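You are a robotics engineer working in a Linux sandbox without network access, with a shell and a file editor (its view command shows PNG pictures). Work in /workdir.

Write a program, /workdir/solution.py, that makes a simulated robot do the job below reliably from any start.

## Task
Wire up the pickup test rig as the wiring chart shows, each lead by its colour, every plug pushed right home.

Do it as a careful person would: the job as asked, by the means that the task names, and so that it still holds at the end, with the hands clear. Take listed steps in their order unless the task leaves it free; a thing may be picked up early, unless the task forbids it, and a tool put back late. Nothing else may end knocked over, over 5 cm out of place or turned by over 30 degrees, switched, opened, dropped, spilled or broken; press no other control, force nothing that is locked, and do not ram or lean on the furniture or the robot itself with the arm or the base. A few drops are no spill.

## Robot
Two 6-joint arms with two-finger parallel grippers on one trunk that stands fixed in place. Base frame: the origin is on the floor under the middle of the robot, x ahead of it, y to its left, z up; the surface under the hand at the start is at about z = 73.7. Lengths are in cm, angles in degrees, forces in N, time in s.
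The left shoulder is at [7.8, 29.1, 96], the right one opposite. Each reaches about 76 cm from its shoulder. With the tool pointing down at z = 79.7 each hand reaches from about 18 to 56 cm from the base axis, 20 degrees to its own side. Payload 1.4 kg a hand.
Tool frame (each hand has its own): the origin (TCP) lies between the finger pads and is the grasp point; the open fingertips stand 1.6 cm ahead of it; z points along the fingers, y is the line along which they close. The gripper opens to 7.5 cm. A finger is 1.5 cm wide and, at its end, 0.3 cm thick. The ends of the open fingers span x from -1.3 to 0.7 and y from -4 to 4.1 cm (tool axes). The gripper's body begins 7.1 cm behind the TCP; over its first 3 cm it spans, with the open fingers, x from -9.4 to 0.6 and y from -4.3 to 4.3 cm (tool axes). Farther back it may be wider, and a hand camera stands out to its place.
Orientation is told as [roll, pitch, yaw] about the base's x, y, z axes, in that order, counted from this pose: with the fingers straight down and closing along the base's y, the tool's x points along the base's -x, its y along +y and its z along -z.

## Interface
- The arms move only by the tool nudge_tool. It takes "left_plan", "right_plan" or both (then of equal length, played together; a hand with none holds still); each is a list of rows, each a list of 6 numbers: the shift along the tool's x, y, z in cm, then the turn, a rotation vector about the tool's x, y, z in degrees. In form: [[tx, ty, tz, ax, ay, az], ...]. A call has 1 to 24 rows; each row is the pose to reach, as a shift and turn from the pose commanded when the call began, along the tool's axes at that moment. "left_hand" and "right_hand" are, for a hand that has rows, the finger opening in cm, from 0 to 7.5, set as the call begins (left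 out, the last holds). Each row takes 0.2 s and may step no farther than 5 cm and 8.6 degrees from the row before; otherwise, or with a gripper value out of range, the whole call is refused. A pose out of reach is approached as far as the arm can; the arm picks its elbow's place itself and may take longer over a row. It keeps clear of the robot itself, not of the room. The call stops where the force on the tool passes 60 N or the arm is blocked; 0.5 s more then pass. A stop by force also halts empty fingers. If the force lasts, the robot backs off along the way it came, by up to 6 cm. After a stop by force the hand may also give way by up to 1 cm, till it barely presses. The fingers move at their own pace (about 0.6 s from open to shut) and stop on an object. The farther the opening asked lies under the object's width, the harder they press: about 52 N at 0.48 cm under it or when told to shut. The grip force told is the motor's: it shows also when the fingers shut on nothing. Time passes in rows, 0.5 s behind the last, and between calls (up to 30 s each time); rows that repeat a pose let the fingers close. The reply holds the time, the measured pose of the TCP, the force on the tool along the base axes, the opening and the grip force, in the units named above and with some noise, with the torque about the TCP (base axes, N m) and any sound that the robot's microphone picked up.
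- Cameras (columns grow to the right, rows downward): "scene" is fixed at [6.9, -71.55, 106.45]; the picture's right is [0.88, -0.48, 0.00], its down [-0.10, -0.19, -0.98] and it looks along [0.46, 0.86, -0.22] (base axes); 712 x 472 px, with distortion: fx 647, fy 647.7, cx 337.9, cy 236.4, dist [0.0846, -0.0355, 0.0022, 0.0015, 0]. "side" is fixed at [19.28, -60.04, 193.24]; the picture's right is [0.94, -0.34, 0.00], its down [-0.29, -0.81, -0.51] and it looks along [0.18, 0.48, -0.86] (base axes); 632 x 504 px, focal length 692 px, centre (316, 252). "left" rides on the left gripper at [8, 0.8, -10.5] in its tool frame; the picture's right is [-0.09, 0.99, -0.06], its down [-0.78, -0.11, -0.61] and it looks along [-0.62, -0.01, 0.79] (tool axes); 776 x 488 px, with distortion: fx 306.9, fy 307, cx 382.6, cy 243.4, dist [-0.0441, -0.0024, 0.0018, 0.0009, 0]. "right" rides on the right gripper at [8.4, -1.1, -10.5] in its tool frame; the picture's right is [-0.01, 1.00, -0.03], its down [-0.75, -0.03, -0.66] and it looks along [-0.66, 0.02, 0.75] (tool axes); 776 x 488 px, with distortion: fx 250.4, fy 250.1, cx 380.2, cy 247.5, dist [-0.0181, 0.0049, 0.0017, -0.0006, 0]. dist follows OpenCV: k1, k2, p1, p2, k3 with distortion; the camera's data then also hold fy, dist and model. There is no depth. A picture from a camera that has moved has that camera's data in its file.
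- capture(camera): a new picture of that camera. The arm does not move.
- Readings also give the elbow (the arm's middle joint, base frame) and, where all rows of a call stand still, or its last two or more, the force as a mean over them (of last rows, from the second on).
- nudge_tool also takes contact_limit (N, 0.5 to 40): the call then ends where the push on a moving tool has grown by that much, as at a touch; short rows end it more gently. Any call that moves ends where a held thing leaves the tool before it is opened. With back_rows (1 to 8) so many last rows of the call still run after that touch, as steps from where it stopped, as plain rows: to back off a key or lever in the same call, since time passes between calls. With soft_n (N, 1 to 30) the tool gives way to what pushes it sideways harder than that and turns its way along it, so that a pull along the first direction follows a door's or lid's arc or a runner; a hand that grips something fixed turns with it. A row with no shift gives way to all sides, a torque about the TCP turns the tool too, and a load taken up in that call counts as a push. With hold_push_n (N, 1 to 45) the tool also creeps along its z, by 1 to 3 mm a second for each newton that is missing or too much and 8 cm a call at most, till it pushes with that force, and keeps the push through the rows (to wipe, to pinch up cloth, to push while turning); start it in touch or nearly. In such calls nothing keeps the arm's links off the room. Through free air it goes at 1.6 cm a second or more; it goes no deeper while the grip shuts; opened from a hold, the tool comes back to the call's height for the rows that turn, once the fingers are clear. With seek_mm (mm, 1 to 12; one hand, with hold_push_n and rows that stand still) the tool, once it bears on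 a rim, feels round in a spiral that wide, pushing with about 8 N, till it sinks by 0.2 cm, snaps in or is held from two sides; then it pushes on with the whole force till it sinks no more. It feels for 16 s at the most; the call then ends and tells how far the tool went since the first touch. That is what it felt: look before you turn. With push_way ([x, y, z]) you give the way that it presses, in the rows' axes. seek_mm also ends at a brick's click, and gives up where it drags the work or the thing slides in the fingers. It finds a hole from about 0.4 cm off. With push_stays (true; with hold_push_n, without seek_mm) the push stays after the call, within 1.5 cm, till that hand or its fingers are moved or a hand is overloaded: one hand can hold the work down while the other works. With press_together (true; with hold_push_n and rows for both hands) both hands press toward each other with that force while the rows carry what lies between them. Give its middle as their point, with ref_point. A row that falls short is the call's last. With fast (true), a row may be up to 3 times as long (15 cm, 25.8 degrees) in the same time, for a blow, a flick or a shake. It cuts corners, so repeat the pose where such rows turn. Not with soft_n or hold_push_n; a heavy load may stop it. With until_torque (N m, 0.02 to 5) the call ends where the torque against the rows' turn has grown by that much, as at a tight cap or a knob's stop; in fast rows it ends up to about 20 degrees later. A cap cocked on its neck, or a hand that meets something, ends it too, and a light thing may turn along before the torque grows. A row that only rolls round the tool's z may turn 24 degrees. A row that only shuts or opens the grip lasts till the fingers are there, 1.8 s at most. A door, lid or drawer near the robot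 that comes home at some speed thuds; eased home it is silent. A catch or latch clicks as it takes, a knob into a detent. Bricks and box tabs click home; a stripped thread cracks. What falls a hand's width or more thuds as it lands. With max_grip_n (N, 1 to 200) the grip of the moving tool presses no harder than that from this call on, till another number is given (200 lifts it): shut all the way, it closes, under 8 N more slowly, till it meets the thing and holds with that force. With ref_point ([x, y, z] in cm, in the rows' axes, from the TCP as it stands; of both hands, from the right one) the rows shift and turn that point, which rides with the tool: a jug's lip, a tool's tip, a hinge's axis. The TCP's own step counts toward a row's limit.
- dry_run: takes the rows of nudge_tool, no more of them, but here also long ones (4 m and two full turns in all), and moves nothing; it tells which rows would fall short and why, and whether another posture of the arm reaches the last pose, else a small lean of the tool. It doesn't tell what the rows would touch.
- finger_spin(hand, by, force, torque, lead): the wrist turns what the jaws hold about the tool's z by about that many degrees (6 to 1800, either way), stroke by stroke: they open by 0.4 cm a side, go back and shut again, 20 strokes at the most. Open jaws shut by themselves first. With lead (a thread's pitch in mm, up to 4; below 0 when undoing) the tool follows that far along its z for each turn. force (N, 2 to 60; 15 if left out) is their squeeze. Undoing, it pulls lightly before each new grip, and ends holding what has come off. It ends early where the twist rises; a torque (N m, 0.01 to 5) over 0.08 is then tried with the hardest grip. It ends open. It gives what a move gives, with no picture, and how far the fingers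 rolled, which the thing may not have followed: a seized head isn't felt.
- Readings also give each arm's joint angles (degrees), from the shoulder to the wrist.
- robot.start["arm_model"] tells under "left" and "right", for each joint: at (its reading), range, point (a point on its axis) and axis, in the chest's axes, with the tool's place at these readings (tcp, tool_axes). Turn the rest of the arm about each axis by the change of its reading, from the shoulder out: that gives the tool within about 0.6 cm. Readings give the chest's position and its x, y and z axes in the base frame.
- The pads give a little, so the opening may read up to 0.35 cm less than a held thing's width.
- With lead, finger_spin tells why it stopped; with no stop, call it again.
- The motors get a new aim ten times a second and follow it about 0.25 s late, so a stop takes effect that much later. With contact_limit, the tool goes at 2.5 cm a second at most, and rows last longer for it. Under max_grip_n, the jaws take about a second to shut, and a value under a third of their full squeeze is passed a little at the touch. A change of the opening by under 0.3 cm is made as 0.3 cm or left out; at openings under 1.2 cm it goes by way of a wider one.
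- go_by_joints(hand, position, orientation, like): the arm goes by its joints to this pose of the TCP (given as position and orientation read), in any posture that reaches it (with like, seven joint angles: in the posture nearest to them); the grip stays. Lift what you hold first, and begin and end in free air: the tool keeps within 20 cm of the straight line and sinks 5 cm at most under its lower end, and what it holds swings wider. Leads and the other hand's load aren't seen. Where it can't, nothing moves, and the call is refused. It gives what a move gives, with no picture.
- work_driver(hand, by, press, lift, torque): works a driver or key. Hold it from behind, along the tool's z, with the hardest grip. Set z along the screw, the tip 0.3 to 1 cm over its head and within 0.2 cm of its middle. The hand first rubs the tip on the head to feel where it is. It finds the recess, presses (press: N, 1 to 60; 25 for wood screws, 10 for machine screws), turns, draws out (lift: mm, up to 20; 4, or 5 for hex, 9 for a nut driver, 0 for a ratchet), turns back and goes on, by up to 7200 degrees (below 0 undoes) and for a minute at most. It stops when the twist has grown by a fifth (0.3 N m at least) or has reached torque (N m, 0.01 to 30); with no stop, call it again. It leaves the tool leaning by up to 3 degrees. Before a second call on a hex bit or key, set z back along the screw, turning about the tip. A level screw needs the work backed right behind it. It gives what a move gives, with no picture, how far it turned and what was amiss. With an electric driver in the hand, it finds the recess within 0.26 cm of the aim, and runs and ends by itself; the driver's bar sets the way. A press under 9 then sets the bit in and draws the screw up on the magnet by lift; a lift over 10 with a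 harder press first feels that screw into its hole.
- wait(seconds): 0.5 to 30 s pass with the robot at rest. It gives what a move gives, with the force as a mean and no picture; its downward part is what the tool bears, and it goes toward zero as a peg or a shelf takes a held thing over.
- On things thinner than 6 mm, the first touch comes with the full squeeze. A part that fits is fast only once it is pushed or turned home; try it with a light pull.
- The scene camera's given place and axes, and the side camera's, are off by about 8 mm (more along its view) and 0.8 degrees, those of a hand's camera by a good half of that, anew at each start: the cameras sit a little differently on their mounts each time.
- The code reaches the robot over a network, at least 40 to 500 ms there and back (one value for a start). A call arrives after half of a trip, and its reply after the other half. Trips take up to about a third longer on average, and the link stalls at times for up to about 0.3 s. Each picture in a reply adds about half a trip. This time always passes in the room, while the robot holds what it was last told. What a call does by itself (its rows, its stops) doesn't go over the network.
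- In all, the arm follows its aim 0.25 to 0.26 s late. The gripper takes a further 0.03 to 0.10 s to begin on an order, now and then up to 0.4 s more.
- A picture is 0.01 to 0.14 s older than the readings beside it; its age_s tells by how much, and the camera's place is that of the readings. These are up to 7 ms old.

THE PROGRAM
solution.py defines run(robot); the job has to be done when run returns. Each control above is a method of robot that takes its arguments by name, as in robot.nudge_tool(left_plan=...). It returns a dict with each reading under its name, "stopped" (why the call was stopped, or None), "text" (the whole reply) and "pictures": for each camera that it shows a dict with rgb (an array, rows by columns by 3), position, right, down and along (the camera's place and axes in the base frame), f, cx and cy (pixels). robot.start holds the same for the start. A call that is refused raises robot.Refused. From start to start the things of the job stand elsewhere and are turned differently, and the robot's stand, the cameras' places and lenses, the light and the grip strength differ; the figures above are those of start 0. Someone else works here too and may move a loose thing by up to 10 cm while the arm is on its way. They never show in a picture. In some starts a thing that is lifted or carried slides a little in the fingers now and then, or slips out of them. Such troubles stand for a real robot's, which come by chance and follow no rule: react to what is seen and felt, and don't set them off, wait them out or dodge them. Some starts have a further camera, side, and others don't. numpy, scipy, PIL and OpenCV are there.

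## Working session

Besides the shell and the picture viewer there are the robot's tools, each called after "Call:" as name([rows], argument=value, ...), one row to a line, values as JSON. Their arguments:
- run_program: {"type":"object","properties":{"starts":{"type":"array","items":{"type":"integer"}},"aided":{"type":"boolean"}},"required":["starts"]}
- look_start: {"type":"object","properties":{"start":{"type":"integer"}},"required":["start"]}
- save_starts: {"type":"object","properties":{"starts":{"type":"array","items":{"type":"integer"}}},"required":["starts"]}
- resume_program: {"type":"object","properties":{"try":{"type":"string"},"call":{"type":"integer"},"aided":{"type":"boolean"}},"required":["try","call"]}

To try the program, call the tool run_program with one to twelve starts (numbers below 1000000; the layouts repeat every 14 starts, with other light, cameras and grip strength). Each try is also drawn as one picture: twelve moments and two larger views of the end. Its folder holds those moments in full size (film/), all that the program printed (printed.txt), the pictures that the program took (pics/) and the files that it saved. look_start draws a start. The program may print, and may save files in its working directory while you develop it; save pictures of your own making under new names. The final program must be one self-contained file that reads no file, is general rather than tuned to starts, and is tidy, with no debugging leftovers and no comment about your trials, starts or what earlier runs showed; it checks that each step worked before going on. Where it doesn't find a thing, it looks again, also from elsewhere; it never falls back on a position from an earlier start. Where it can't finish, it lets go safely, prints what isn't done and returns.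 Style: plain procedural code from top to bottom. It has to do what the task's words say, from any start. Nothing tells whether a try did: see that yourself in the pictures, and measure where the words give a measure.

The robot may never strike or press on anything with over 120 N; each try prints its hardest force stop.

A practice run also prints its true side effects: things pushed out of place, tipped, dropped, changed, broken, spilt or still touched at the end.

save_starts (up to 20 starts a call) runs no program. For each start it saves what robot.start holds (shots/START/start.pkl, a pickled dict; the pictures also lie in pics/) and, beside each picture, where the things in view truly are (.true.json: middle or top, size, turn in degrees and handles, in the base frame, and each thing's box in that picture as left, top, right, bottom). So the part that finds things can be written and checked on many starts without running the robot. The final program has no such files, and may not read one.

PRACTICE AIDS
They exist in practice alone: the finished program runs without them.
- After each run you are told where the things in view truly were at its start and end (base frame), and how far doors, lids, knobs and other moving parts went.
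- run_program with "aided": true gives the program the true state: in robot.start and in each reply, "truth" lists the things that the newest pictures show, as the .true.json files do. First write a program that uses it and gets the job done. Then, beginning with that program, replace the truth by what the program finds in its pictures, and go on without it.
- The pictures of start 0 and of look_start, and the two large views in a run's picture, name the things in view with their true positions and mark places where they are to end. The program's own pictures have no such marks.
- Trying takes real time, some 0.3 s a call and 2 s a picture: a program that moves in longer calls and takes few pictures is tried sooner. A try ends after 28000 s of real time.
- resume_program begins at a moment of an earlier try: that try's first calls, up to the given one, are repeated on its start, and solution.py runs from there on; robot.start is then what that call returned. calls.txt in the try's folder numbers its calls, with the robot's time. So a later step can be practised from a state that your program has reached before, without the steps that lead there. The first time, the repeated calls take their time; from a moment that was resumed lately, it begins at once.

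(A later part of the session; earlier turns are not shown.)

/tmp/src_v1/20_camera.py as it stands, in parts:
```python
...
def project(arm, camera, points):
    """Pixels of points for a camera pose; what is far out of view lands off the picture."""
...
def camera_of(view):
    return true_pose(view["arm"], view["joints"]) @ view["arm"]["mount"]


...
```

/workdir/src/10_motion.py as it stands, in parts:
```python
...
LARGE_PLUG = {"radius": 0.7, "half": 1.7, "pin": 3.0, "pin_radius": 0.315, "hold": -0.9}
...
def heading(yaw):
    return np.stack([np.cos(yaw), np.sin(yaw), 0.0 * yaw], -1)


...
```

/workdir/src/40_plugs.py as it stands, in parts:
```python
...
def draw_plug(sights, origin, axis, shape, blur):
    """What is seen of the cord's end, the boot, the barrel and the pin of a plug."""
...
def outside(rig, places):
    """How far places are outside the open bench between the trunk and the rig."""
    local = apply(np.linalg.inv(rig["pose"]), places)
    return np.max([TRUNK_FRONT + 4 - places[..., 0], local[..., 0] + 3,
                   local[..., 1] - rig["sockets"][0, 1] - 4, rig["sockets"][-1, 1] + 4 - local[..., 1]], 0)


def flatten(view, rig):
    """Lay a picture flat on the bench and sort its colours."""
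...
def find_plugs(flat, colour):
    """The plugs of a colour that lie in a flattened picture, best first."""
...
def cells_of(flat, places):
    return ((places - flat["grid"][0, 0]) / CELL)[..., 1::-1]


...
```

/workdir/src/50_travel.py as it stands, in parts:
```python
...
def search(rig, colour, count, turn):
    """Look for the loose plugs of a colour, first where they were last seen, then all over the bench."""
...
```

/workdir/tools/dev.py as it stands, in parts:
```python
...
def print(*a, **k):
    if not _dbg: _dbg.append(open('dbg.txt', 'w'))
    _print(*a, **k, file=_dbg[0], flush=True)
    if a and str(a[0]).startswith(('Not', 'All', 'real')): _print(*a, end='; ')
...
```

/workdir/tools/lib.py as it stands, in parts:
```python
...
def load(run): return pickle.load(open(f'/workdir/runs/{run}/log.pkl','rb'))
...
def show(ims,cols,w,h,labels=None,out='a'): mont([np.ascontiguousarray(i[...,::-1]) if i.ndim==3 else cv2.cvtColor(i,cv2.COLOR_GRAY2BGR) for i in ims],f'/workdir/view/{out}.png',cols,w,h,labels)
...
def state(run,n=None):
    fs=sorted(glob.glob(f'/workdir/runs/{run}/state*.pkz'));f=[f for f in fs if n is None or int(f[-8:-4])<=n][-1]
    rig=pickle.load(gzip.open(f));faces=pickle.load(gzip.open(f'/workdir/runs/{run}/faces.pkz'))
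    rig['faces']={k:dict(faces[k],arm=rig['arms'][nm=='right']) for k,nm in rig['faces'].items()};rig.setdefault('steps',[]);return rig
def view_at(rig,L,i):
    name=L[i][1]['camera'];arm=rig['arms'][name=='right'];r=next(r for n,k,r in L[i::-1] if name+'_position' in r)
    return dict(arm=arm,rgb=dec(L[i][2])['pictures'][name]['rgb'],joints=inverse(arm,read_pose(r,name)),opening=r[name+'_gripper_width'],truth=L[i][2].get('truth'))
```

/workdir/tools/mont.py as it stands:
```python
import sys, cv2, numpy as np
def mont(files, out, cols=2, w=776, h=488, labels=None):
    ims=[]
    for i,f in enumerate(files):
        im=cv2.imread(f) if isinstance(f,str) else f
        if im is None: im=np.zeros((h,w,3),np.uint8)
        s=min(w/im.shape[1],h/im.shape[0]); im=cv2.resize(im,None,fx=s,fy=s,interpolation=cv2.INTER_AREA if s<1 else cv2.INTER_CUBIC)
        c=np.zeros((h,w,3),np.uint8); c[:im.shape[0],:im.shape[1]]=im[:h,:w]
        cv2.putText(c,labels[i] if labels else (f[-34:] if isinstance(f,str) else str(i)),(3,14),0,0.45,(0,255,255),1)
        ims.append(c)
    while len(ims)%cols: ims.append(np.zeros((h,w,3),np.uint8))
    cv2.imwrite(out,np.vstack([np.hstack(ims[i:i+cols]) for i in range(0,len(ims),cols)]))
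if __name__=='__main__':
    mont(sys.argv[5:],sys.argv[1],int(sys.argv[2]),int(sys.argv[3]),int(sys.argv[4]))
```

Call:
run_program(starts=[42,52,43,44,47,49,50,51], aided=true)

```text
start 42: the program ran to its end; ended at 1867 s after 1101 calls; force stops 0; side effects: none; picture: runs/027_start42/film.png
truly, at the start (base frame, cm): red lead middle [31.8, 39.2, 74.1]; red jack plug middle [21.1, 37.9, 74.3], turned 91.0 degrees; red jack plug middle [23.0, 42.3, 74.2], turned 79.0 degrees; yellow lead middle [42.2, -24.2, 74.1]; yellow jack plug middle [33.5, -13.2, 74.2], turned 55.0 degrees; yellow jack plug middle [43.0, -10.5, 74.2], turned 8.0 degrees; green lead middle [45.6, -15.2, 74.0]; green jack plug middle [37.1, -1.6, 74.2], turned -116.0 degrees; green jack plug middle [36.6, 1.2, 74.2], turned 38.0 degrees; blue lead middle [38.1, 32.5, 74.6]; blue jack plug middle [30.5, 29.4, 74.4], turned 52.0 degrees; blue jack plug middle [25.1, 32.7, 74.4], turned 107.0 degrees; white lead middle [38.9, 13.9, 74.1]; white jack plug middle [28.0, 18.2, 74.4], turned 61.0 degrees; white jack plug middle [30.1, 21.9, 74.4], turned 60.0 degrees
truly, at the end (base frame, cm): red lead middle [42.9, 19.8, 75.8]; red jack plug middle [51.4, 26.3, 77.9], turned -83.0 degrees; red jack plug middle [52.5, 14.3, 77.9], turned -84.0 degrees; yellow lead middle [40.1, 20.8, 76.0]; yellow jack plug middle [53.0, 9.7, 77.9], turned -84.0 degrees; yellow jack plug middle [50.8, 32.3, 77.9], turned -80.0 degrees; green lead middle [37.5, 17.8, 74.7]; green jack plug middle [50.2, 38.2, 77.9], turned 95.0 degrees; green jack plug middle [53.4, 5.0, 77.9], turned -84.0 degrees; blue lead middle [46.4, -3.8, 75.7]; blue jack plug middle [55.5, -10.8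, 77.9], turned 96.0 degrees; blue jack plug middle [54.5, -0.8, 77.9], turned -84.0 degrees; white lead middle [50.3, -20.9, 77.2]; white jack plug middle [56.0, -16.2, 77.9], turned 96.0 degrees; white jack plug middle [57.0, -26.4, 77.9], turned -85.0 degrees; cream pickup box middle [28.1, 60.0, 75.4], turned -69.0 degrees
All ten plugs are home.; real 2165 s, cpu 61 s, calls 1102;

start 52: the program ran to its end; ended at 1661 s after 974 calls; force stops 0; side effects: none; picture: runs/027_start52/film.png
truly, at the start (base frame, cm): red lead middle [40.5, 18.2, 73.8]; red jack plug middle [30.6, 16.1, 73.9], turned 91.0 degrees; red jack plug middle [30.6, 20.1, 73.9], turned 92.0 degrees; yellow lead middle [29.5, -26.8, 73.7]; yellow jack plug middle [32.8, -13.2, 73.9], turned -22.0 degrees; yellow jack plug middle [36.5, -14.7, 73.9], turned -22.0 degrees; green lead middle [26.4, -48.6, 73.4]; green jack plug middle [27.8, -31.1, 74.0], turned -106.0 degrees; green jack plug middle [31.8, -31.0, 73.9], turned 173.0 degrees; blue lead middle [47.9, 25.4, 74.0]; blue jack plug middle [46.1, 25.3, 74.1], turned 19.0 degrees; blue jack plug middle [34.7, 33.6, 74.1], turned 41.0 degrees; white lead middle [50.7, 7.3, 74.7]; white jack plug middle [39.6, 13.4, 74.1], turned -124.0 degrees; white jack plug middle [41.9, 10.1, 74.1], turned 76.0 degrees; cream pickup box middle [38.1, 48.4, 75.2], turned -64.0 degrees
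truly, at the end (base frame, cm): red lead middle [47.4, 4.8, 75.8]; red jack plug middle [53.3, -0.5, 77.6], turned -90.0 degrees; red jack plug middle [54.4, 11.5, 77.6], turned -92.0 degrees; yellow lead middle [42.4, 3.7, 74.7]; yellow jack plug middle [54.8, 17.5, 77.5], turned -94.0 degrees; yellow jack plug middle [53.1, -5.1, 77.6], turned -94.0 degrees; green lead middle [39.7, 4.9, 74.6]; green jack plug middle [55.3, 23.5, 77.6], turned -95.0 degrees; green jack plug middle [52.6, -9.8, 77.6], turned -94.0 degrees; blue lead middle [49.9, -17.1, 76.0]; blue jack plug middle [51.9, -25.7, 77.6], turned 85.0 degrees; blue jack plug middle [52.8, -15.7, 77.6], turned -93.0 degrees; white lead middle [43.1, -33.8, 75.5]; white jack plug middle [50.8, -41.4, 77.6], turned 85.0 degrees; white jack plug middle [51.6, -31.1, 77.6], turned -94.0 degrees; cream pickup box middle [38.1, 48.4, 75.2], turned -64.0 degrees
All ten plugs are home.; real 1931 s, cpu 56 s, calls 975;

start 43: the program ran to its end; ended at 1585 s after 1195 calls; force stops 0; side effects: none; picture: runs/027_start43/film.png
truly, at the start (base frame, cm): red lead middle [32.2, 42.2, 75.2]; red jack plug middle [22.5, 38.4, 75.2], turned 98.0 degrees; red jack plug middle [22.5, 42.7, 75.2], turned 100.0 degrees; yellow lead middle [24.4, -10.6, 75.0]; yellow jack plug middle [22.5, -0.8, 75.2], turned -66.0 degrees; yellow jack plug middle [27.4, 4.7, 75.2], turned 5.0 degrees; green lead middle [31.6, -24.5, 74.9]; green jack plug middle [22.7, -6.8, 75.2], turned -119.0 degrees; green jack plug middle [35.8, -8.9, 75.2], turned 1.0 degrees; blue lead middle [36.4, 29.1, 75.4]; blue jack plug middle [22.3, 28.5, 75.3], turned 88.0 degrees; blue jack plug middle [29.8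, 36.3, 75.3], turned 81.0 degrees; white lead middle [35.6, 25.6, 75.3]; white jack plug middle [25.7, 18.2, 75.3], turned 119.0 degrees; white jack plug middle [24.0, 24.5, 75.3], turned 104.0 degrees; cream pickup box middle [30.6, 59.3, 76.3], turned -53.0 degrees
truly, at the end (base frame, cm): red lead middle [40.7, 17.7, 76.6]; red jack plug middle [48.4, 11.1, 78.8], turned -93.0 degrees; red jack plug middle [49.1, 23.0, 78.8], turned -93.0 degrees; yellow lead middle [38.7, 17.8, 76.4]; yellow jack plug middle [48.1, 6.4, 78.8], turned -93.0 degrees; yellow jack plug middle [49.5, 29.0, 78.8], turned -93.0 degrees; green lead middle [38.0, 13.1, 76.2]; green jack plug middle [47.9, 1.7, 78.8], turned -92.0 degrees; green jack plug middle [49.8, 35.0, 78.8], turned -90.0 degrees; blue lead middle [41.9, -6.2, 76.7]; blue jack plug middle [48.0, -4.2, 78.8], turned -93.0 degrees; blue jack plug middle [47.4, -14.2, 78.8], turned 86.0 degrees; white lead middle [43.4, -27.9, 76.6]; white jack plug middle [47.1, -19.6, 78.8], turned 87.0 degrees; white jack plug middle [46.5, -29.9, 78.8], turned 84.0 degrees; cream pickup box middle [30.6, 59.3, 76.3], turned -53.0 degrees
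All ten plugs are home.; real 2021 s, cpu 61 s, calls 1196;

start 44: the program ran to its end; ended at 1747 s after 1061 calls; force stops 0; side effects: none; picture: runs/027_start44/film.png
truly, at the start (base frame, cm): red lead middle [39.3, 49.0, 75.4]; red jack plug middle [29.0, 44.0, 75.0], turned 96.0 degrees; red jack plug middle [30.5, 52.1, 75.0], turned 105.0 degrees; yellow lead middle [32.9, -3.3, 74.8]; yellow jack plug middle [20.7, 3.9, 75.0], turned 40.0 degrees; yellow jack plug middle [23.7, 6.5, 75.0], turned 45.0 degrees; green lead middle [27.9, -26.3, 74.9]; green jack plug middle [26.7, -12.6, 75.0], turned 43.0 degrees; green jack plug middle [26.2, -9.9, 75.0], turned -128.0 degrees; blue lead middle [30.9, 43.1, 75.1]; blue jack plug middle [18.1, 40.3, 75.2], turned 90.0 degrees; blue jack plug middle [21.2, 49.6, 75.2], turned 74.0 degrees; white lead middle [38.8, 24.0, 75.0]; white jack plug middle [28.0, 27.9, 75.2], turned 64.0 degrees; white jack plug middle [30.7, 33.3, 75.2], turned 39.0 degrees
truly, at the end (base frame, cm): red lead middle [39.2, 29.5, 77.6]; red jack plug middle [46.6, 21.7, 78.7], turned -85.0 degrees; red jack plug middle [45.7, 33.7, 78.7], turned 94.0 degrees; yellow lead middle [35.7, 27.1, 75.8]; yellow jack plug middle [47.0, 17.0, 78.7], turned -85.0 degrees; yellow jack plug middle [45.2, 39.6, 78.7], turned -84.0 degrees; green lead middle [35.6, 23.1, 75.8]; green jack plug middle [47.3, 12.3, 78.7], turned -85.0 degrees; green jack plug middle [44.7, 45.6, 78.6], turned 91.0 degrees; blue lead middle [39.2, 3.8, 76.5]; blue jack plug middle [49.0, -3.5, 78.7], turned 18.0 degrees; white lead middle [42.9, -12.5, 76.7]; white jack plug middle [50.3, -19.2, 78.7], turned 96.0 degrees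; white jack plug middle [49.5, -8.9, 78.7], turned -85.0 degrees; cream pickup box middle [23.4, 65.7, 76.1], turned -84.0 degrees; teal pickup box middle [38.4, 68.9, 76.1], turned -67.0 degrees
All ten plugs are home.; real 2034 s, cpu 53 s, calls 1062;

start 47: the program ran to its end; ended at 1130 s after 862 calls; force stops 0; side effects: none; picture: runs/027_start47/film.png
truly, at the start (base frame, cm): red lead middle [36.7, 32.9, 75.4]; red jack plug middle [25.4, 34.2, 75.5], turned 80.0 degrees; red jack plug middle [29.1, 35.6, 75.4], turned 86.0 degrees; yellow lead middle [33.9, -34.7, 75.2]; yellow jack plug middle [40.3, -22.2, 75.4], turned -39.0 degrees; yellow jack plug middle [43.4, -24.7, 75.4], turned -36.0 degrees; green lead middle [29.0, -20.9, 75.1]; green jack plug middle [29.3, -2.9, 75.4], turned -2.0 degrees; green jack plug middle [36.5, -6.0, 75.4], turned -74.0 degrees; blue lead middle [37.4, 22.2, 75.5]; blue jack plug middle [24.4, 21.9, 75.6], turned 89.0 degrees; blue jack plug middle [28.3, 27.0, 75.6], turned 75.0 degrees; white lead middle [42.2, 5.4, 75.4]; white jack plug middle [29.8, 6.0, 75.6], turned 68.0 degrees; white jack plug middle [34.3, 15.7, 75.6], turned 51.0 degrees
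truly, at the end (base frame, cm): red lead middle [43.9, 9.1, 77.4]; red jack plug middle [51.5, 1.9, 79.1], turned -95.0 degrees; red jack plug middle [52.5, 13.8, 79.1], turned -95.0 degrees; yellow lead middle [43.7, 8.7, 77.8]; yellow jack plug middle [52.9, 19.8, 79.1], turned -88.0 degrees; yellow jack plug middle [51.0, -2.8, 79.1], turned 72.0 degrees; green lead middle [37.0, 7.0, 76.0]; green jack plug middle [53.6, 25.8, 79.1], turned -93.0 degrees; green jack plug middle [50.6, -7.5, 79.1], turned -92.0 degrees; blue lead middle [43.5, -16.3, 77.0]; blue jack plug middle [50.6, -13.4, 79.1], turned -95.0 degrees; blue jack plug middle [49.7, -23.4, 79.1], turned 85.0 degrees; white lead middle [41.2, -30.6, 76.8]; white jack plug middle [48.3, -39.0, 79.1], turned 85.0 degrees; white jack plug middle [49.2, -28.8, 79.1], turned -94.0 degrees; cream pickup box middle [37.0, 50.7, 76.7], turned -125.0 degrees
All ten plugs are home.; real 1516 s, cpu 46 s, calls 863;

start 49: the program ran to its end; ended at 1256 s after 842 calls; force stops 0; side effects: none; picture: runs/027_start49/film.png
truly, at the start (base frame, cm): red lead middle [30.5, 39.3, 74.0]; red jack plug middle [20.1, 43.7, 73.8], turned 60.0 degrees; red jack plug middle [24.2, 43.4, 73.8], turned 87.0 degrees; yellow lead middle [26.0, -12.0, 73.8]; yellow jack plug middle [28.2, 1.8, 73.8], turned -17.0 degrees; yellow jack plug middle [32.1, 0.5, 73.8], turned -17.0 degrees; green lead middle [23.1, -23.6, 73.5]; green jack plug middle [24.9, -5.5, 73.8], turned -10.0 degrees; green jack plug middle [28.9, -6.2, 73.8], turned -10.0 degrees; blue lead middle [36.7, 30.6, 74.2]; blue jack plug middle [26.3, 26.6, 74.0], turned 96.0 degrees; blue jack plug middle [26.3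, 34.3, 74.0], turned 39.0 degrees; white lead middle [38.5, 19.4, 74.3]; white jack plug middle [26.7, 12.9, 74.0], turned 105.0 degrees; white jack plug middle [30.0, 22.0, 74.0], turned -44.0 degrees; cream pickup box middle [29.9, 57.3, 75.1], turned -143.0 degrees
truly, at the end (base frame, cm): red lead middle [40.5, 16.7, 75.2]; red jack plug middle [48.1, 22.8, 77.5], turned -91.0 degrees; red jack plug middle [47.7, 10.8, 77.5], turned -91.0 degrees; yellow lead middle [41.6, 22.4, 75.3]; yellow jack plug middle [47.5, 6.1, 77.5], turned -92.0 degrees; yellow jack plug middle [48.4, 28.8, 77.5], turned 86.0 degrees; green lead middle [35.5, 18.1, 74.7]; green jack plug middle [47.3, 1.4, 77.5], turned -90.0 degrees; green jack plug middle [48.6, 34.8, 77.5], turned -89.0 degrees; blue lead middle [39.9, -7.4, 75.2]; blue jack plug middle [47.2, -14.5, 77.5], turned 88.0 degrees; blue jack plug middle [47.6, -4.5, 77.5], turned 87.0 degrees; white lead middle [37.6, -22.0, 75.8]; white jack plug middle [47.0, -19.9, 77.5], turned -91.0 degrees; white jack plug middle [46.5, -30.2, 77.5], turned 52.0 degrees; cream pickup box middle [29.9, 57.3, 75.1], turned -143.0 degrees
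All ten plugs are home.; real 1548 s, cpu 49 s, calls 843;

start 50: the program ran to its end; ended at 1429 s after 1081 calls; force stops 0; side effects: none; picture: runs/027_start50/film.png
truly, at the start (base frame, cm): red lead middle [36.6, 53.8, 75.4]; red jack plug middle [27.8, 50.3, 75.3], turned 96.0 degrees; red jack plug middle [26.3, 52.7, 75.3], turned 99.0 degrees; yellow lead middle [39.6, -4.0, 75.0]; yellow jack plug middle [29.6, 6.2, 75.3], turned 30.0 degrees; yellow jack plug middle [33.1, 8.1, 75.3], turned 34.0 degrees; green lead middle [27.2, -4.6, 75.0]; green jack plug middle [19.7, 12.0, 75.3], turned -137.0 degrees; green jack plug middle [18.9, 6.6, 75.3], turned -28.0 degrees; blue lead middle [35.4, 39.6, 76.2]; blue jack plug middle [31.8, 42.1, 75.5], turned -79.0 degrees; blue jack plug middle [24.2, 45.9, 75.4], turned -157.0 degrees; white lead middle [35.4, 25.1, 75.2]; white jack plug middle [25.0, 23.4, 75.4], turned 73.0 degrees; white jack plug middle [23.3, 31.3, 75.4], turned 76.0 degrees; cream pickup box middle [32.1, 66.5, 76.4], turned -68.0 degrees
truly, at the end (base frame, cm): red lead middle [41.7, 24.4, 77.3]; red jack plug middle [48.0, 19.2, 78.9], turned -95.0 degrees; red jack plug middle [49.1, 31.1, 78.9], turned -95.0 degrees; yellow lead middle [38.7, 25.9, 76.1]; yellow jack plug middle [47.6, 14.5, 78.9], turned -95.0 degrees; yellow jack plug middle [49.6, 37.1, 78.9], turned -79.0 degrees; green lead middle [33.8, 24.2, 75.8]; green jack plug middle [50.1, 43.1, 78.9], turned -91.0 degrees; green jack plug middle [47.2, 9.8, 78.9], turned -91.0 degrees; blue lead middle [40.6, -2.2, 76.8]; blue jack plug middle [46.4, -6.1, 78.9], turned -94.0 degrees; blue jack plug middle [47.2, 3.9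, 78.9], turned 83.0 degrees; white lead middle [42.0, -16.2, 76.9]; white jack plug middle [45.0, -21.7, 78.9], turned -95.0 degrees; white jack plug middle [45.8, -11.4, 78.9], turned -93.0 degrees; cream pickup box middle [32.1, 66.5, 76.4], turned -68.0 degrees
All ten plugs are home.; real 1815 s, cpu 55 s, calls 1082;

start 51: the program ran to its end; ended at 1622 s after 1203 calls; force stops 0; side effects: none; picture: runs/027_start51/film.png
truly, at the start (base frame, cm): red lead middle [29.2, 52.6, 74.3]; red jack plug middle [27.5, 44.6, 73.9], turned 145.0 degrees; red jack plug middle [19.9, 45.1, 73.9], turned 155.0 degrees; yellow lead middle [41.1, -16.2, 73.6]; yellow jack plug middle [30.7, -6.7, 73.9], turned 38.0 degrees; yellow jack plug middle [33.9, -4.3, 73.9], turned 38.0 degrees; green lead middle [22.4, -9.5, 73.8]; green jack plug middle [25.9, 9.1, 73.9], turned -179.0 degrees; green jack plug middle [24.8, 4.9, 73.9], turned -64.0 degrees; blue lead middle [32.2, 31.4, 74.0]; blue jack plug middle [20.4, 30.9, 74.0], turned 85.0 degrees; blue jack plug middle [22.6, 38.9, 74.0], turned 50.0 degrees; white lead middle [38.8, 29.4, 74.0]; white jack plug middle [26.9, 25.7, 74.0], turned 97.0 degrees; white jack plug middle [27.7, 31.9, 74.0], turned 92.0 degrees; cream pickup box middle [26.9, 64.8, 75.0], turned -37.0 degrees
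truly, at the end (base frame, cm): red lead middle [39.6, 21.7, 75.5]; red jack plug middle [47.0, 16.7, 77.5], turned -90.0 degrees; red jack plug middle [47.0, 28.7, 77.5], turned -89.0 degrees; yellow lead middle [40.6, 19.3, 76.2]; yellow jack plug middle [47.0, 34.6, 77.5], turned -88.0 degrees; yellow jack plug middle [47.0, 12.0, 77.5], turned -90.0 degrees; green lead middle [33.9, 24.3, 74.7]; green jack plug middle [47.0, 7.3, 77.5], turned -90.0 degrees; green jack plug middle [47.0, 40.6, 77.5], turned -88.0 degrees; blue lead middle [41.3, -1.4, 76.4]; blue jack plug middle [47.3, 1.4, 77.5], turned -90.0 degrees; blue jack plug middle [47.5, -8.6, 77.5], turned -89.0 degrees; white lead middle [39.9, -17.0, 76.1]; white jack plug middle [47.5, -14.0, 77.5], turned -89.0 degrees; white jack plug middle [47.5, -24.3, 77.5], turned 88.0 degrees; cream pickup box middle [26.9, 64.8, 75.0], turned -37.0 degrees
All ten plugs are home.; real 1991 s, cpu 62 s, calls 1204;
```

```bash
cd /workdir; python3 tools/steps.py -o 027 | cut -c1-400
```

```text
027_start42 24 steps SURVEY:
  y 2 #766 l(44,-9)t25r1>38,33,90 w0.64
  c 0 #1060 g-0.1(1.4) g-0.1(1.4) g-0.06(1.3) NOTE held back [-1.4 -1.  -0.1] [-0.21 - settle g-0.02(1.2) g-0.14(1.4) g-0.14(1.5) g-0.14(1.5) g-0.1(1.3) g-0.1(1.4) g-0.1(1.2)
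027_start43 28 steps SURVEY:
  w 0 #96 l(26,19)t-15r1>36,-3,15 LOST
  w 2 #132 r(26,15)t35r0>tuner,OUT LOST
  w 3 #144 r(26,16)t35r0>tuner,OUT LOST
  w 4 #159 r(26,16)t15r0>36,-4,0 SHORT
  w 5 #177 settle r(35,2)t0r0>36,-19,-30 w1.3
  w 6 #208 r(35,-2)t35r0>tuner,OUT w1.3 p2/1 s0.41 g0.94(1.2) h61,-45,44 snap30 g-0.14(1.1)
  w 7 #278 r(35,-19)t0r0>32,-27,-75 w1.3
  w 8 #299 r(32,-26)t0r0>39,-10,75 w1.26
  w 9 #325 r(39,-11)t35r0>INPUT w1.3 p-5/-6 s0.42 g0.9(1.0) h52,-55,40 snap30 g-0.1(0.9)
027_start44 21 steps SURVEY:
  y 3 #691 l(31,39)t35r0>MIDDLE w0.99 p-11/-7 s0.40 g0.78(1.5) h57,-55,44 BLOCK settle g0.22(1.5) h57,-45,38 snap21 g-0.02(1.5)
027_start47 21 steps SURVEY:
  w 0 #99 r(31,6)t35r0>tuner,OUT LOST
  w 2 #147 r(39,-13)t35r0>tuner,OUT LOST
  y 0 #565 r(44,-25)t-15r1>38,1,105 w0.0
027_start49 21 steps SURVEY:
027_start50 24 steps SURVEY:
027_start51 24 steps SURVEY:
  w 1 #125 r(37,2)t35r0>tuner,OUT LOST
  r 1 #518 l(34,29)t35r0>NECK w0.99 p-6/-6 s0.48 g0.42(1.5) h45,55,35 g0.34(1.5) h52,45,33 snap24 g-0.06(1.5)
027_start52 22 steps SURVEY:
  g 2 #850 l(36,-2)t0r0>DRAG6,28,16,-60 w0.22
```

View /workdir/runs/027_start44/film.png

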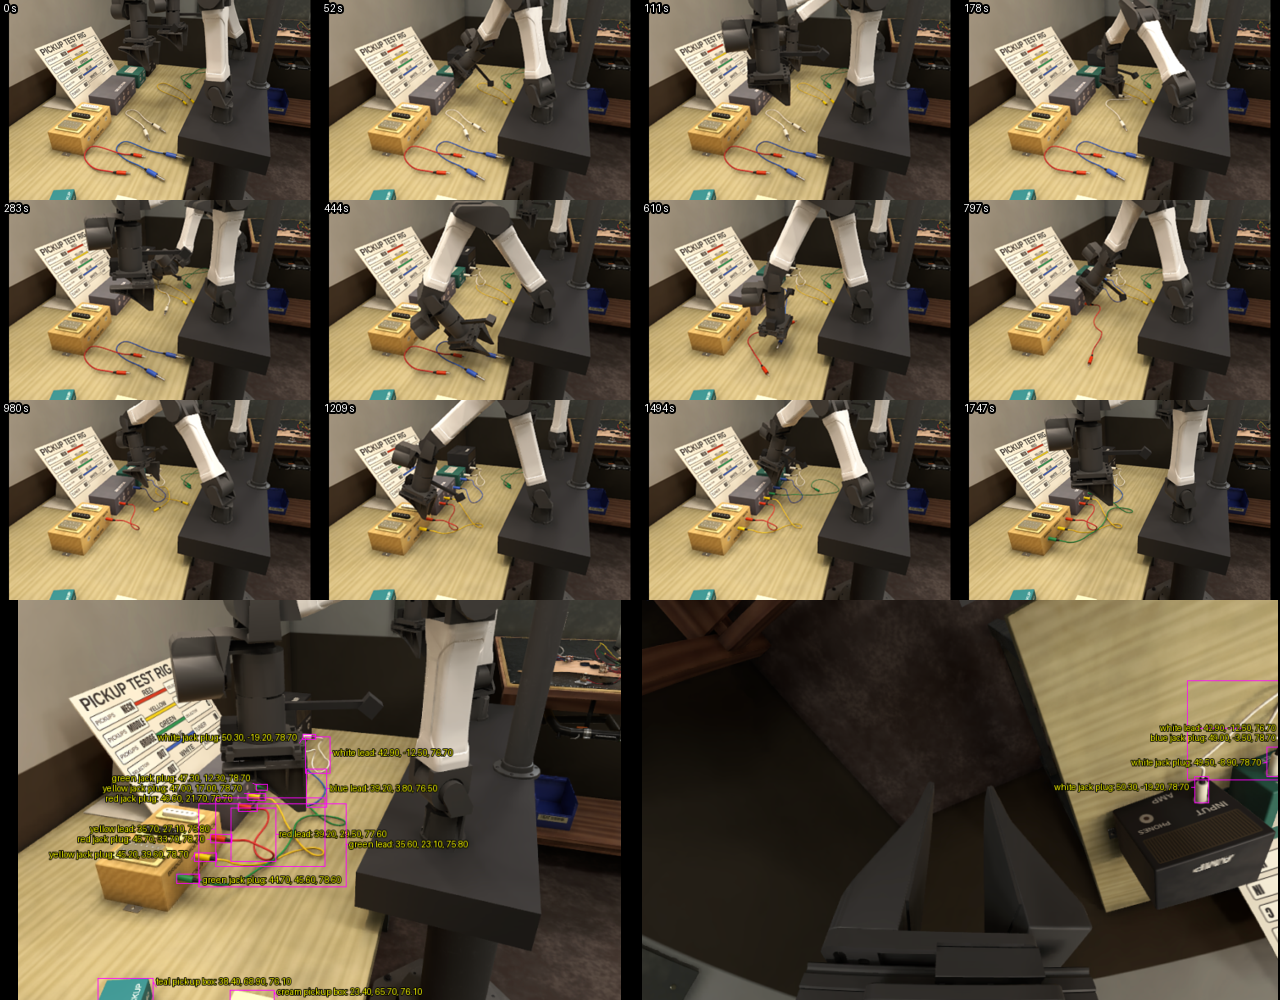

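```bash
cd /workdir && sed -n '/== step (.white., 0)/,/== step (.white., 6)/p' runs/027_start43/dbg.txt | cut -c1-220 | grep -v "down " | head -60; echo ------; sed -n '/== step (.yellow., 3)/,/== step (.green., 0)/p' runs/027_start44/dbg.txt | cut -c1-200 | grep -v "down " | sed -n '14,60p'; echo -----; grep -B2 -A3 "held back" runs/027_start42/dbg.txt | cut -c1-200
```

```text
== step ('white', 0) #96 t 98.1 cpu 15
  seen white [24.75 24.82 75.27] -166 s0.83 #101
  seen white [26.26 18.63 75.27] -150 s0.63 #101
  room 0.00
  room 0.00
 plan left [26.26 18.63 75.27] tilt -15 rev 1 ->  (array([36.5, -3. ]), 15) cost 32 cpu 17
  lost at hover

== step ('white', 1) #105 t 112.9 cpu 17
  seen white [24.78 24.97 75.27] -166 s0.84 #108
  seen white [26.35 18.79 75.27] -150 s0.68 #108
  room 0.00
  room 0.00
 plan left [24.78 24.97 75.27] tilt -15 rev 1 ->  (array([35.,  3.]), 15) cost 34 cpu 18
  seen white [24.79 24.86 75.27] -165 s0.47 #112
  seen white [26.45 18.57 75.27] -145 s0.37 #112
  grip {'tilt': -15.0, 'reversed': 1.0, 'roll': 0.0, 'radius': 0.7, 'aside': 0.0, 'along': 0.0, 'opening': 2.8, 'crowding': 0.0} TRUE [24.0, 24.5, 75.3] 194 90
  width 1.3
  carried 1.3 [ 0.3  0.6 -0.6]

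== step ('white', 2) #132 t 145.8 cpu 18
  seen white [35.45  2.34 75.27] 30 s0.82 #135
  seen white [25.86 15.41 75.27] 152 s0.78 #138
  room 0.53
  room 0.00
 plan right [25.86 15.41 75.27] tilt 35 rev 0 ->  tuner OUT cost 8 cpu 19
  lost at hover

== step ('white', 3) #144 t 164.3 cpu 19
  seen white [35.4   2.27 75.27] 29 s0.81 #150
  seen white [25.92 15.51 75.27] 152 s0.78 #153
  room 0.58
  room 0.00
 plan right [25.92 15.51 75.27] tilt 35 rev 0 ->  tuner OUT cost 38 cpu 20
  lost at hover

== step ('white', 4) #159 t 189.2 cpu 21
  seen white [35.41  2.22 75.27] 29 s0.81 #165
  seen white [25.88 15.51 75.27] 151 s0.80 #168
  room 0.58
  room 0.00
 plan right [25.88 15.51 75.27] tilt 15 rev 0 ->  (array([36.5, -4.5]), 0) cost 38 cpu 22
  seen white [25.51 15.84 75.27] 151 s0.76 #174
  seen white [14.   11.39 75.27] 87 s0.52 #174
  grip {'tilt': 15.0, 'reversed': 0.0, 'roll': 0.0, 'radius': 0.7, 'aside': 0.0, 'along': 0.0, 'opening': 2.8, 'crowding': 0.0} TRUE [25.1, 15.7, 75.3] -27 90
SHORT right None ["right hand out of reach, approached as far as the arm can: row 2 (row 2: the arm would meet the robot's body; short by 0.8 cm and 2.0 degrees)"]

== step ('white', 5) #177 t 218.9 cpu 23
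  settled [ 0.14 -0.09  0.07  0.    0.    0.04] None
  seen white [35.43  2.27 75.27] 29 s0.81 #184
  seen white [25.93 15.54 75.27] 151 s0.79 #187
  room 0.53
  room 0.00
 plan right [35.43  2.27 75.27] tilt 0 rev 0 ->  (array([ 36.5, -19.5]), -30) cost 53 cpu 23
  seen white [26.11 16.21 75.27] 150 s0.35 #192
  seen white [35.52  2.86 75.27] 32 s0.31 #192
  grip {'tilt': 0.0, 'reversed': 0.0, 'roll': 0.0, 'radius': 0.7, 'aside': 0.0, 'along': 0.0, 'opening': 2.8, 'crowding': 0.0} TRUE [36.1, 2.6, 75.4] -77 81
  width 1.3
  carried 1.3 [ 0.8  0.1 -0.2]

------
    push 2 reached 0.74 [ 0.79  0.02 -0.27] [-4.7 -0.5  2.2] 0.99 TRUE [44.2, 39.5, 78.5] 14 94
    push 3 reached 0.85 [ 0.94 -0.06 -0.25] [-7.5 -0.7  3.9] 0.99 TRUE [44.3, 39.5, 78.5] 13 94
    push 6 reached 0.90 [ 1.1  -0.13 -0.12] [-6.5  0.3 -0.3] 0.99 TRUE [44.3, 39.5, 78.5] 13 94
    push 10 reached 1.09 [ 1.4  -0.12 -0.03] [-10.3  -1.    0.6] 0.99 TRUE [44.6, 39.5, 78.5] 14 94
    push 14 reached 1.10 [ 1.51 -0.2   0.06] [-14.7  -2.1   0.9] 0.99 TRUE [44.6, 39.6, 78.5] 14 94
    push 17 reached 1.08 [ 1.6  -0.22  0.16] [-17.4  -2.9   1.2] 0.99 TRUE [44.6, 39.6, 78.5] 14 94
    sway 0.40
  gap MIDDLE 0.78 [1.5  0.97] (39, 48) #736 TRUE [44.6, 39.5, 78.5] 15 94
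  hold (57, -55, 44)
   tip [-0.97  3.1   1.9 ] (36, 48) err [-0.03  0.32 -0.17] #740 TRUE [44.6, 39.5, 78.5] 15 94
    push 0 reached 0.00 [0.67 0.13 0.21] [0.7 0.6 2.2] 0.99 TRUE [44.6, 39.5, 78.6] 13 93
    push 15 reached 0.00 [1.24 0.11 0.52] [-18.1  -0.9   2.3] 0.99 TRUE [44.8, 39.5, 78.6] 11 92
    push 18 reached 0.00 [1.29 0.1  0.57] [-20.3  -0.6   4. ] 0.99 TRUE [44.8, 39.5, 78.6] 11 92
    push 21 reached 0.00 [1.34 0.11 0.62] [-22.8  -1.    1.1] 0.99 TRUE [44.8, 39.5, 78.6] 11 92
    push 24 reached 0.00 [1.39 0.11 0.66] [-24.8  -0.5   2.5] 0.99 TRUE [44.8, 39.5, 78.6] 11 92
    push 27 reached 0.00 [1.44 0.1  0.71] [-28.1  -1.4   1.1] 0.99 TRUE [44.8, 39.5, 78.6] 11 92
    push 30 reached 0.00 [1.56 0.13 0.75] [-30.2  -2.4   2.7] 0.99 TRUE [44.9, 39.5, 78.6] 11 92
    push 33 reached 0.00 [1.61 0.13 0.8 ] [-32.7  -0.9   4.1] 0.99 TRUE [44.9, 39.5, 78.6] 11 92
    push 36 reached 0.00 [1.65 0.15 0.9 ] [-33.9  -1.7   1.8] 0.99 TRUE [44.9, 39.6, 78.6] 11 92
    push 39 reached 0.00 [1.7  0.14 0.91] [-35.8  -2.4   1.6] 0.99 TRUE [44.9, 39.6, 78.6] 11 92
    push 42 reached 0.00 [1.76 0.13 0.95] [-38.5  -3.3   1.7] 0.99 TRUE [44.9, 39.6, 78.6] 11 92
SHORT left stopped in row 2 (left hand): the arm was blocked; the commanded pose is now the measured one []
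    push 44 reached 0.00 [1.43 0.27 0.87] [ 0.5  1.8 -0.2] 0.99 TRUE [44.9, 39.6, 78.6] 9 92
  settled [ 0.05 -0.07  0.07 -0.12 -0.05 -0.03] None
  gap MIDDLE 0.22 [1.53 0.97] (40, 48) #760 TRUE [44.9, 39.6, 78.6] 8 91
  hold (57, -45, 38)
   tip [-0.39  2.78  2.27] (35, 48) err [-0.03  0.32 -0.18] #764 TRUE [44.9, 39.6, 78.6] 8 91
    push 0 reached 0.00 [1.22 0.07 0.14] [-1.9  0.3  2.3] 0.99 TRUE [44.9, 39.6, 78.6] 8 91
    push 15 reached 0.00 [ 1.56 -0.03  0.49] [-21.9   2.3   3.7] 0.99 TRUE [44.9, 39.5, 78.6] 10 92
    push 18 reached 0.00 [1.64 0.07 0.53] [-20.1  -3.1   3.2] 0.99 TRUE [45.0, 39.6, 78.6] 8 92
  HEARD ['heard: snap']
    push 21 reached 0.00 [1.8  0.11 0.69] [-14.2  -4.2  -4.6] 0.99 TRUE [45.0, 39.6, 78.7] 5 90
    push 24 reached 0.00 [1.99 0.06 0.67] [-21.9  -1.8  -1.1] 0.99 TRUE [45.2, 39.6, 78.7] 6 91
  gap MIDDLE -0.02 [1.57 0.97] (41, 48) #777 TRUE [45.2, 39.6, 78.6] 7 91

== step ('green', 0) #777 t 1275.9 cpu 40
-----
  gap tuner OUT -0.1 [1.41 0.87] (23, 34) #1069 TRUE [56.0, -16.2, 77.9] 186 90
  gap IN -0.06 [1.31 0.98] (21, 28) #1072 TRUE [55.5, -10.8, 77.9] 186 90
NOTE held back [-1.4 -1.  -0.1] [-0.21 -1.75  3.13 -1.66 -0.26 -0.15]
  settled [-0.03  0.01 -0.01  0.08 -0.06 -0.01] None
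  gap selector OUT -0.02 [1.21 0.99] (25, 41) #1079 TRUE [54.5, -0.8, 77.9] 6 90
  gap C -0.14 [1.49 0.82] (21, 36) #1084 TRUE [53.4, 5.0, 77.9] 6 90
```

```bash
cd /workdir && for s in 47 51; do grep -B7 -A3 "lost at" runs/027_start$s/dbg.txt | cut -c1-160; echo; done; cat tools/pics.py
```

```text
  seen white [30.45  5.61 75.46] 161 s0.65 #107
  room 0.00
  room 0.00
 plan right [30.58  5.87 75.46] tilt 35 rev 0 ->  tuner OUT cost 8 cpu 15
  seen white [34.08 16.24 75.46] 139 s0.45 #113
  seen white [29.38  6.29 75.46] 159 s0.23 #113
  seen white [34.14 16.22 75.46] 139 s0.44 #116
  lost at hover

== step ('white', 1) #116 t 125.5 cpu 16
  seen white [34.86 15.22 75.46] 140 s0.69 #122
--
  seen white [ 39.   -13.12  75.46] 4 s0.63 #150
  seen white [34.7  15.1  75.46] 105 s0.39 #150
  seen white [34.71 14.36 75.46] 106 s0.62 #155
  seen white [ 38.68 -13.74  75.46] 6 s0.48 #155
  room 0.11
  room 0.00
 plan right [ 39.   -13.12  75.46] tilt 35 rev 0 ->  tuner OUT cost 6 cpu 19
  lost at hover

== step ('white', 3) #161 t 190.7 cpu 19
  seen white [ 39.1  -13.31  75.46] 3 s0.67 #164

  seen white [36.14  1.05 74.05] 19 s0.38 #131
  seen white [29.59 30.88 74.05] 120 s0.47 #134
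  seen white [36.01  0.92 74.05] 19 s0.41 #134
  seen white [29.82 65.55 74.05] -131 s0.11 #134
  seen white [30.27 29.95 74.05] 116 s0.10 #137
  room 0.00
 plan right [36.59  1.52 74.05] tilt 35 rev 0 ->  tuner OUT cost 4 cpu 20
  lost at hover

== step ('white', 2) #142 t 169.5 cpu 20
  seen white [36.53  1.38 74.05] 17 s0.67 #147

exec(open('/workdir/tools/lib.py').read())
ims=[];lab=[]
for a in sys.argv[1:]:
    if '_' in a: L=load(a);run=a;continue
    i=next(i for i in range(int(a),len(L)) if L[i][0]=='capture');ims.append(list(dec(L[i][2])['pictures'].values())[0]['rgb'][::-1,::-1]);lab.append(f'{run} #{i}')
show(ims,2 if len(ims)<5 else 3,*((776,488) if len(ims)<5 else (560,352)),lab)
```

```bash
cd /workdir && cat > /tmp/t.py <<'E'
exec(open('/workdir/tools/lib.py').read())
ims=[];lab=[]
for run,i,pl in (('027_start43',105,(26.2,18.6)),('027_start43',144,(25.9,15.4)),('027_start47',116,(30,6)),('027_start47',161,(39,-13)),('027_start51',142,(36.5,1.5)),('027_start43',192,(35.5,2.8))):
    L=load(run);rig=state(run,i-1);v=view_at(rig,L,i);flat=flatten(v,rig)
    c,r=cells_of(flat,np.array([*pl,0])).astype(int);w=np.s_[r-60:r+60,c-60:c+60]
    px=project(v['arm'],camera_of(v),np.array([*pl,rig['bench']+.7])).astype(int)
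    ims+=[cv2.resize(cv2.getRectSubPix(v['rgb'],(200,200),tuple(map(float,px))),(300,300)),cv2.resize(flat['rgb'][w],(300,300)),cv2.resize((np.dstack([flat['maps']['white'],flat['maps']['dark'],1-flat['seen']])[w]*255).astype(np.uint8),(300,300))];lab+=[f'{run} {i}','','']
show(ims,6,260,260,lab)
E
OMP_NUM_THREADS=1 python3 /tmp/t.py
```

```text
(no output)
```

View /workdir/view/a.png

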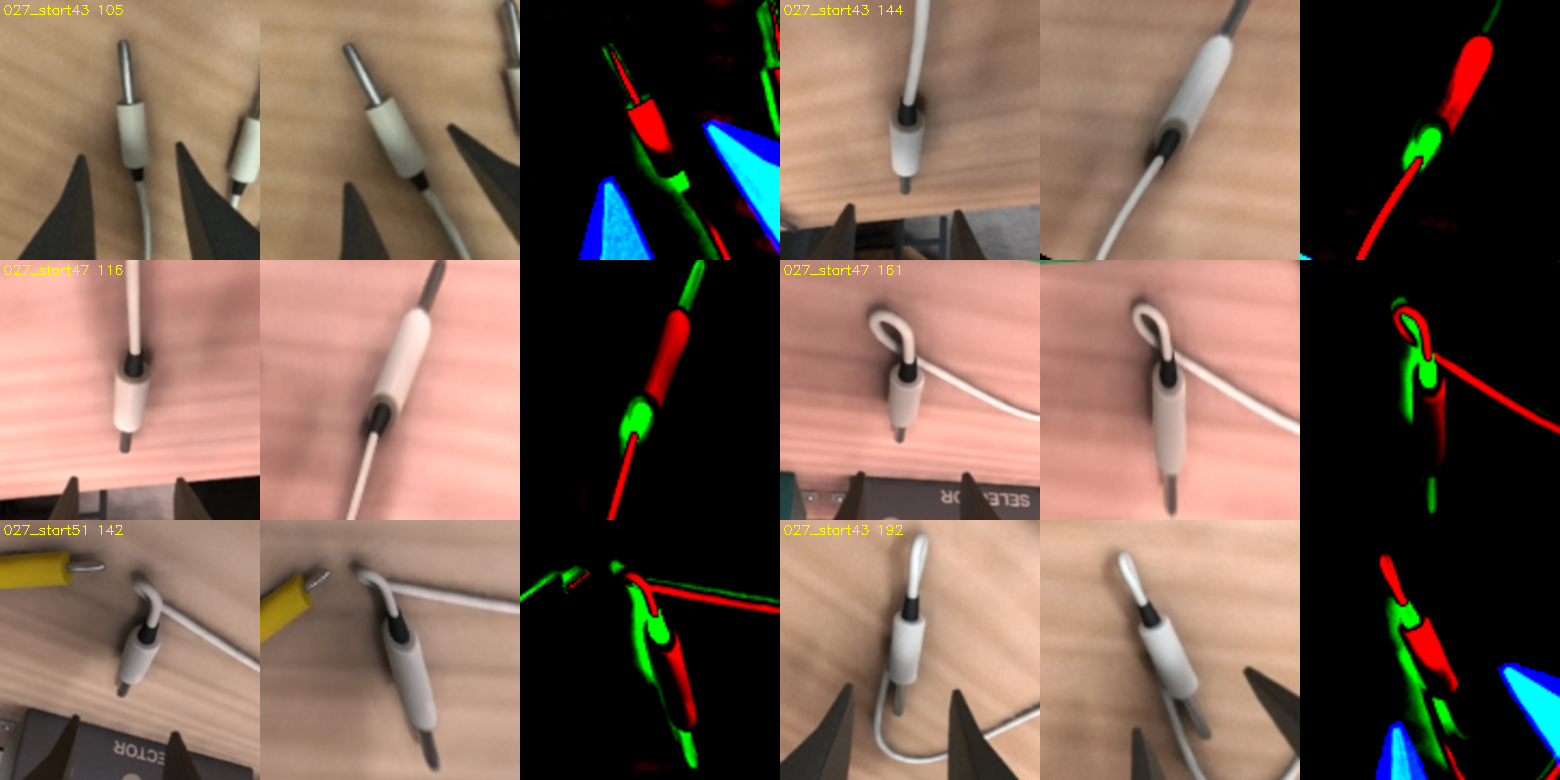

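```bash
cd /workdir && cat > tools/mkwhite.py <<'E'
exec(open('/workdir/tools/lib.py').read())
import re
D=[]
for run in sorted(os.path.basename(r) for k in ('024','025','026','027') for r in glob.glob(f'/workdir/runs/{k}_*')):
    try: L=load(run);rig=state(run,130)
    except Exception as e: print(run,e);continue
    txt=open(f'/workdir/runs/{run}/dbg.txt').read()
    a=int(re.search(r"step \('white', 0\) #(\d+)",txt)[1]);b=int(re.search(r"step \('blue', 0\) #(\d+)",txt)[1])
    rig['faces']={};rig['clutter']=None;rig['loose']=[];V=[]
    for i in range(a+1,b):
        if L[i][0]=='capture' and 'note' not in L[i][1] and 'gap' not in L[i][1]:
            v=view_at(rig,L,i)
            if v['opening']>3.3: v['i']=i;v['truth']=[t for t in v['truth'] if t['name']=='white jack plug'];V.append(v)
    D.append((run,rig,V));print(run,len(V),end='; ')
pickle.dump(D,open('/tmp/white.pkl','wb'))
E
OMP_NUM_THREADS=1 python3 tools/mkwhite.py
cat > /tmp/t.py <<'E'
exec(open('/workdir/tools/lib.py').read())
D=pickle.load(open('/tmp/white.pkl','rb'))
_cm=colour_maps;K={}
def colour_maps(rgb,bd):
    K['l']=np.log((rgb+np.float32(8))/(bd+np.float32(8)));return _cm(rgb,bd)
for run,rig,V in D:
    rows=[];bg=[]
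    for v in V:
        flat=flatten(v,rig);l=K['l']
        for p in find_plugs(flat,'white'):
            if p['score']>.4 and any(np.linalg.norm(p['place']-t['centre'])<2 for t in v['truth']):
                m=draw_plug(flat['sights'],p['place']-flat['eye'],heading(p['yaw']),dict(LARGE_PLUG,radius=.45,half=1.3),.05)[2]*flat['seen']>.9
                rows.append(np.median(l[m],0))
        m=flat['seen']&(outside(rig,flat['grid'])<0)&(cv2.dilate(sum(flat['maps'].values()),np.ones((15,15)))<.2)
        if m.any(): bg.append(np.percentile((l[...,2]-l[...,0])[m],[99,99.9]))
    rows=np.array(rows);print(run,rig['arms'][1]['bench_colour'],'rgb',np.median(rows,0),'b-r',np.percentile(rows[:,2]-rows[:,0],[0,50]),'min r %.2f'%rows[:,0].min(),'bench',np.max(bg,0))
E
OMP_NUM_THREADS=1 python3 /tmp/t.py
```

```text
024_start3 list index out of range
025_start17 10; 025_start18 13; 025_start20 7; 025_start25 7; 025_start26 8; 025_start27 7; 026_start28 10; 026_start32 10; 026_start34 7; 026_start38 7; 026_start39 7; 026_start41 12; 027_start42 9; 027_start43 24; 027_start44 8; 027_start47 15; 027_start49 7; 027_start50 12; 027_start51 14; 027_start52 8; 025_start17 [162. 127. 108.] rgb [0.36 0.48 0.56] b-r [0.18 0.24] min r 0.23 bench [0.04 0.12]
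025_start18 [146. 122.  93.] rgb [0.46 0.58 0.69] b-r [0.22 0.26] min r 0.35 bench [0.05 0.06]
025_start20 [220. 201. 149.] rgb [0.22 0.32 0.63] b-r [0.31 0.4 ] min r 0.13 bench [0.11 0.13]
025_start25 [203. 158. 103.] rgb [0.2  0.36 0.68] b-r [0.43 0.48] min r 0.16 bench [0.1  0.29]
025_start26 [181. 148.  77.] rgb [0.19 0.32 0.79] b-r [0.51 0.59] min r 0.10 bench [0.08 0.09]
025_start27 [166. 140. 122.] rgb [0.48 0.6  0.73] b-r [0.21 0.25] min r 0.40 bench [0.04 0.06]
026_start28 [188. 167. 108.] rgb [0.32 0.41 0.81] b-r [0.4  0.51] min r 0.18 bench [0.06 0.08]
026_start32 [167. 124.  94.] rgb [0.34 0.5  0.56] b-r [0.18 0.22] min r 0.23 bench [0.05 0.06]
026_start34 [238. 197. 151.] rgb [0.27 0.36 0.62] b-r [0.31 0.34] min r 0.14 bench [0.11 0.2 ]
026_start38 [189. 161. 120.] rgb [0.25 0.33 0.61] b-r [0.32 0.36] min r 0.17 bench [0.07 0.09]
026_start39 [173. 161. 128.] rgb [0.37 0.43 0.65] b-r [0.24 0.28] min r 0.25 bench [0.04 0.17]
026_start41 [147. 118.  88.] rgb [0.22 0.39 0.61] b-r [0.34 0.36] min r 0.14 bench [0.06 0.19]
027_start42 [206. 174. 102.] rgb [0.36 0.49 0.9 ] b-r [0.47 0.53] min r 0.25 bench [0.07 0.1 ]
027_start43 [221. 179. 151.] rgb [0.22 0.42 0.59] b-r [0.33 0.37] min r 0.04 bench [0.07 0.09]
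027_start44 [215. 171. 106.] rgb [0.3  0.37 0.61] b-r [0.25 0.28] min r 0.08 bench [0.06 0.17]
027_start47 [185. 132. 117.] rgb [0.16 0.39 0.45] b-r [0.23 0.29] min r 0.05 bench [0.07 0.28]
027_start49 [165. 129. 112.] rgb [0.4  0.52 0.62] b-r [0.2  0.21] min r 0.33 bench [0.05 0.06]
027_start50 [161. 125. 109.] rgb [0.42 0.57 0.63] b-r [0.17 0.2 ] min r 0.27 bench [0.04 0.12]
027_start51 [164. 136. 120.] rgb [0.26 0.38 0.46] b-r [0.18 0.2 ] min r 0.12 bench [0.04 0.07]
027_start52 [171. 131. 100.] rgb [0.52 0.6  0.8 ] b-r [0.24 0.3 ] min r 0.31 bench [0.05 0.08]
```

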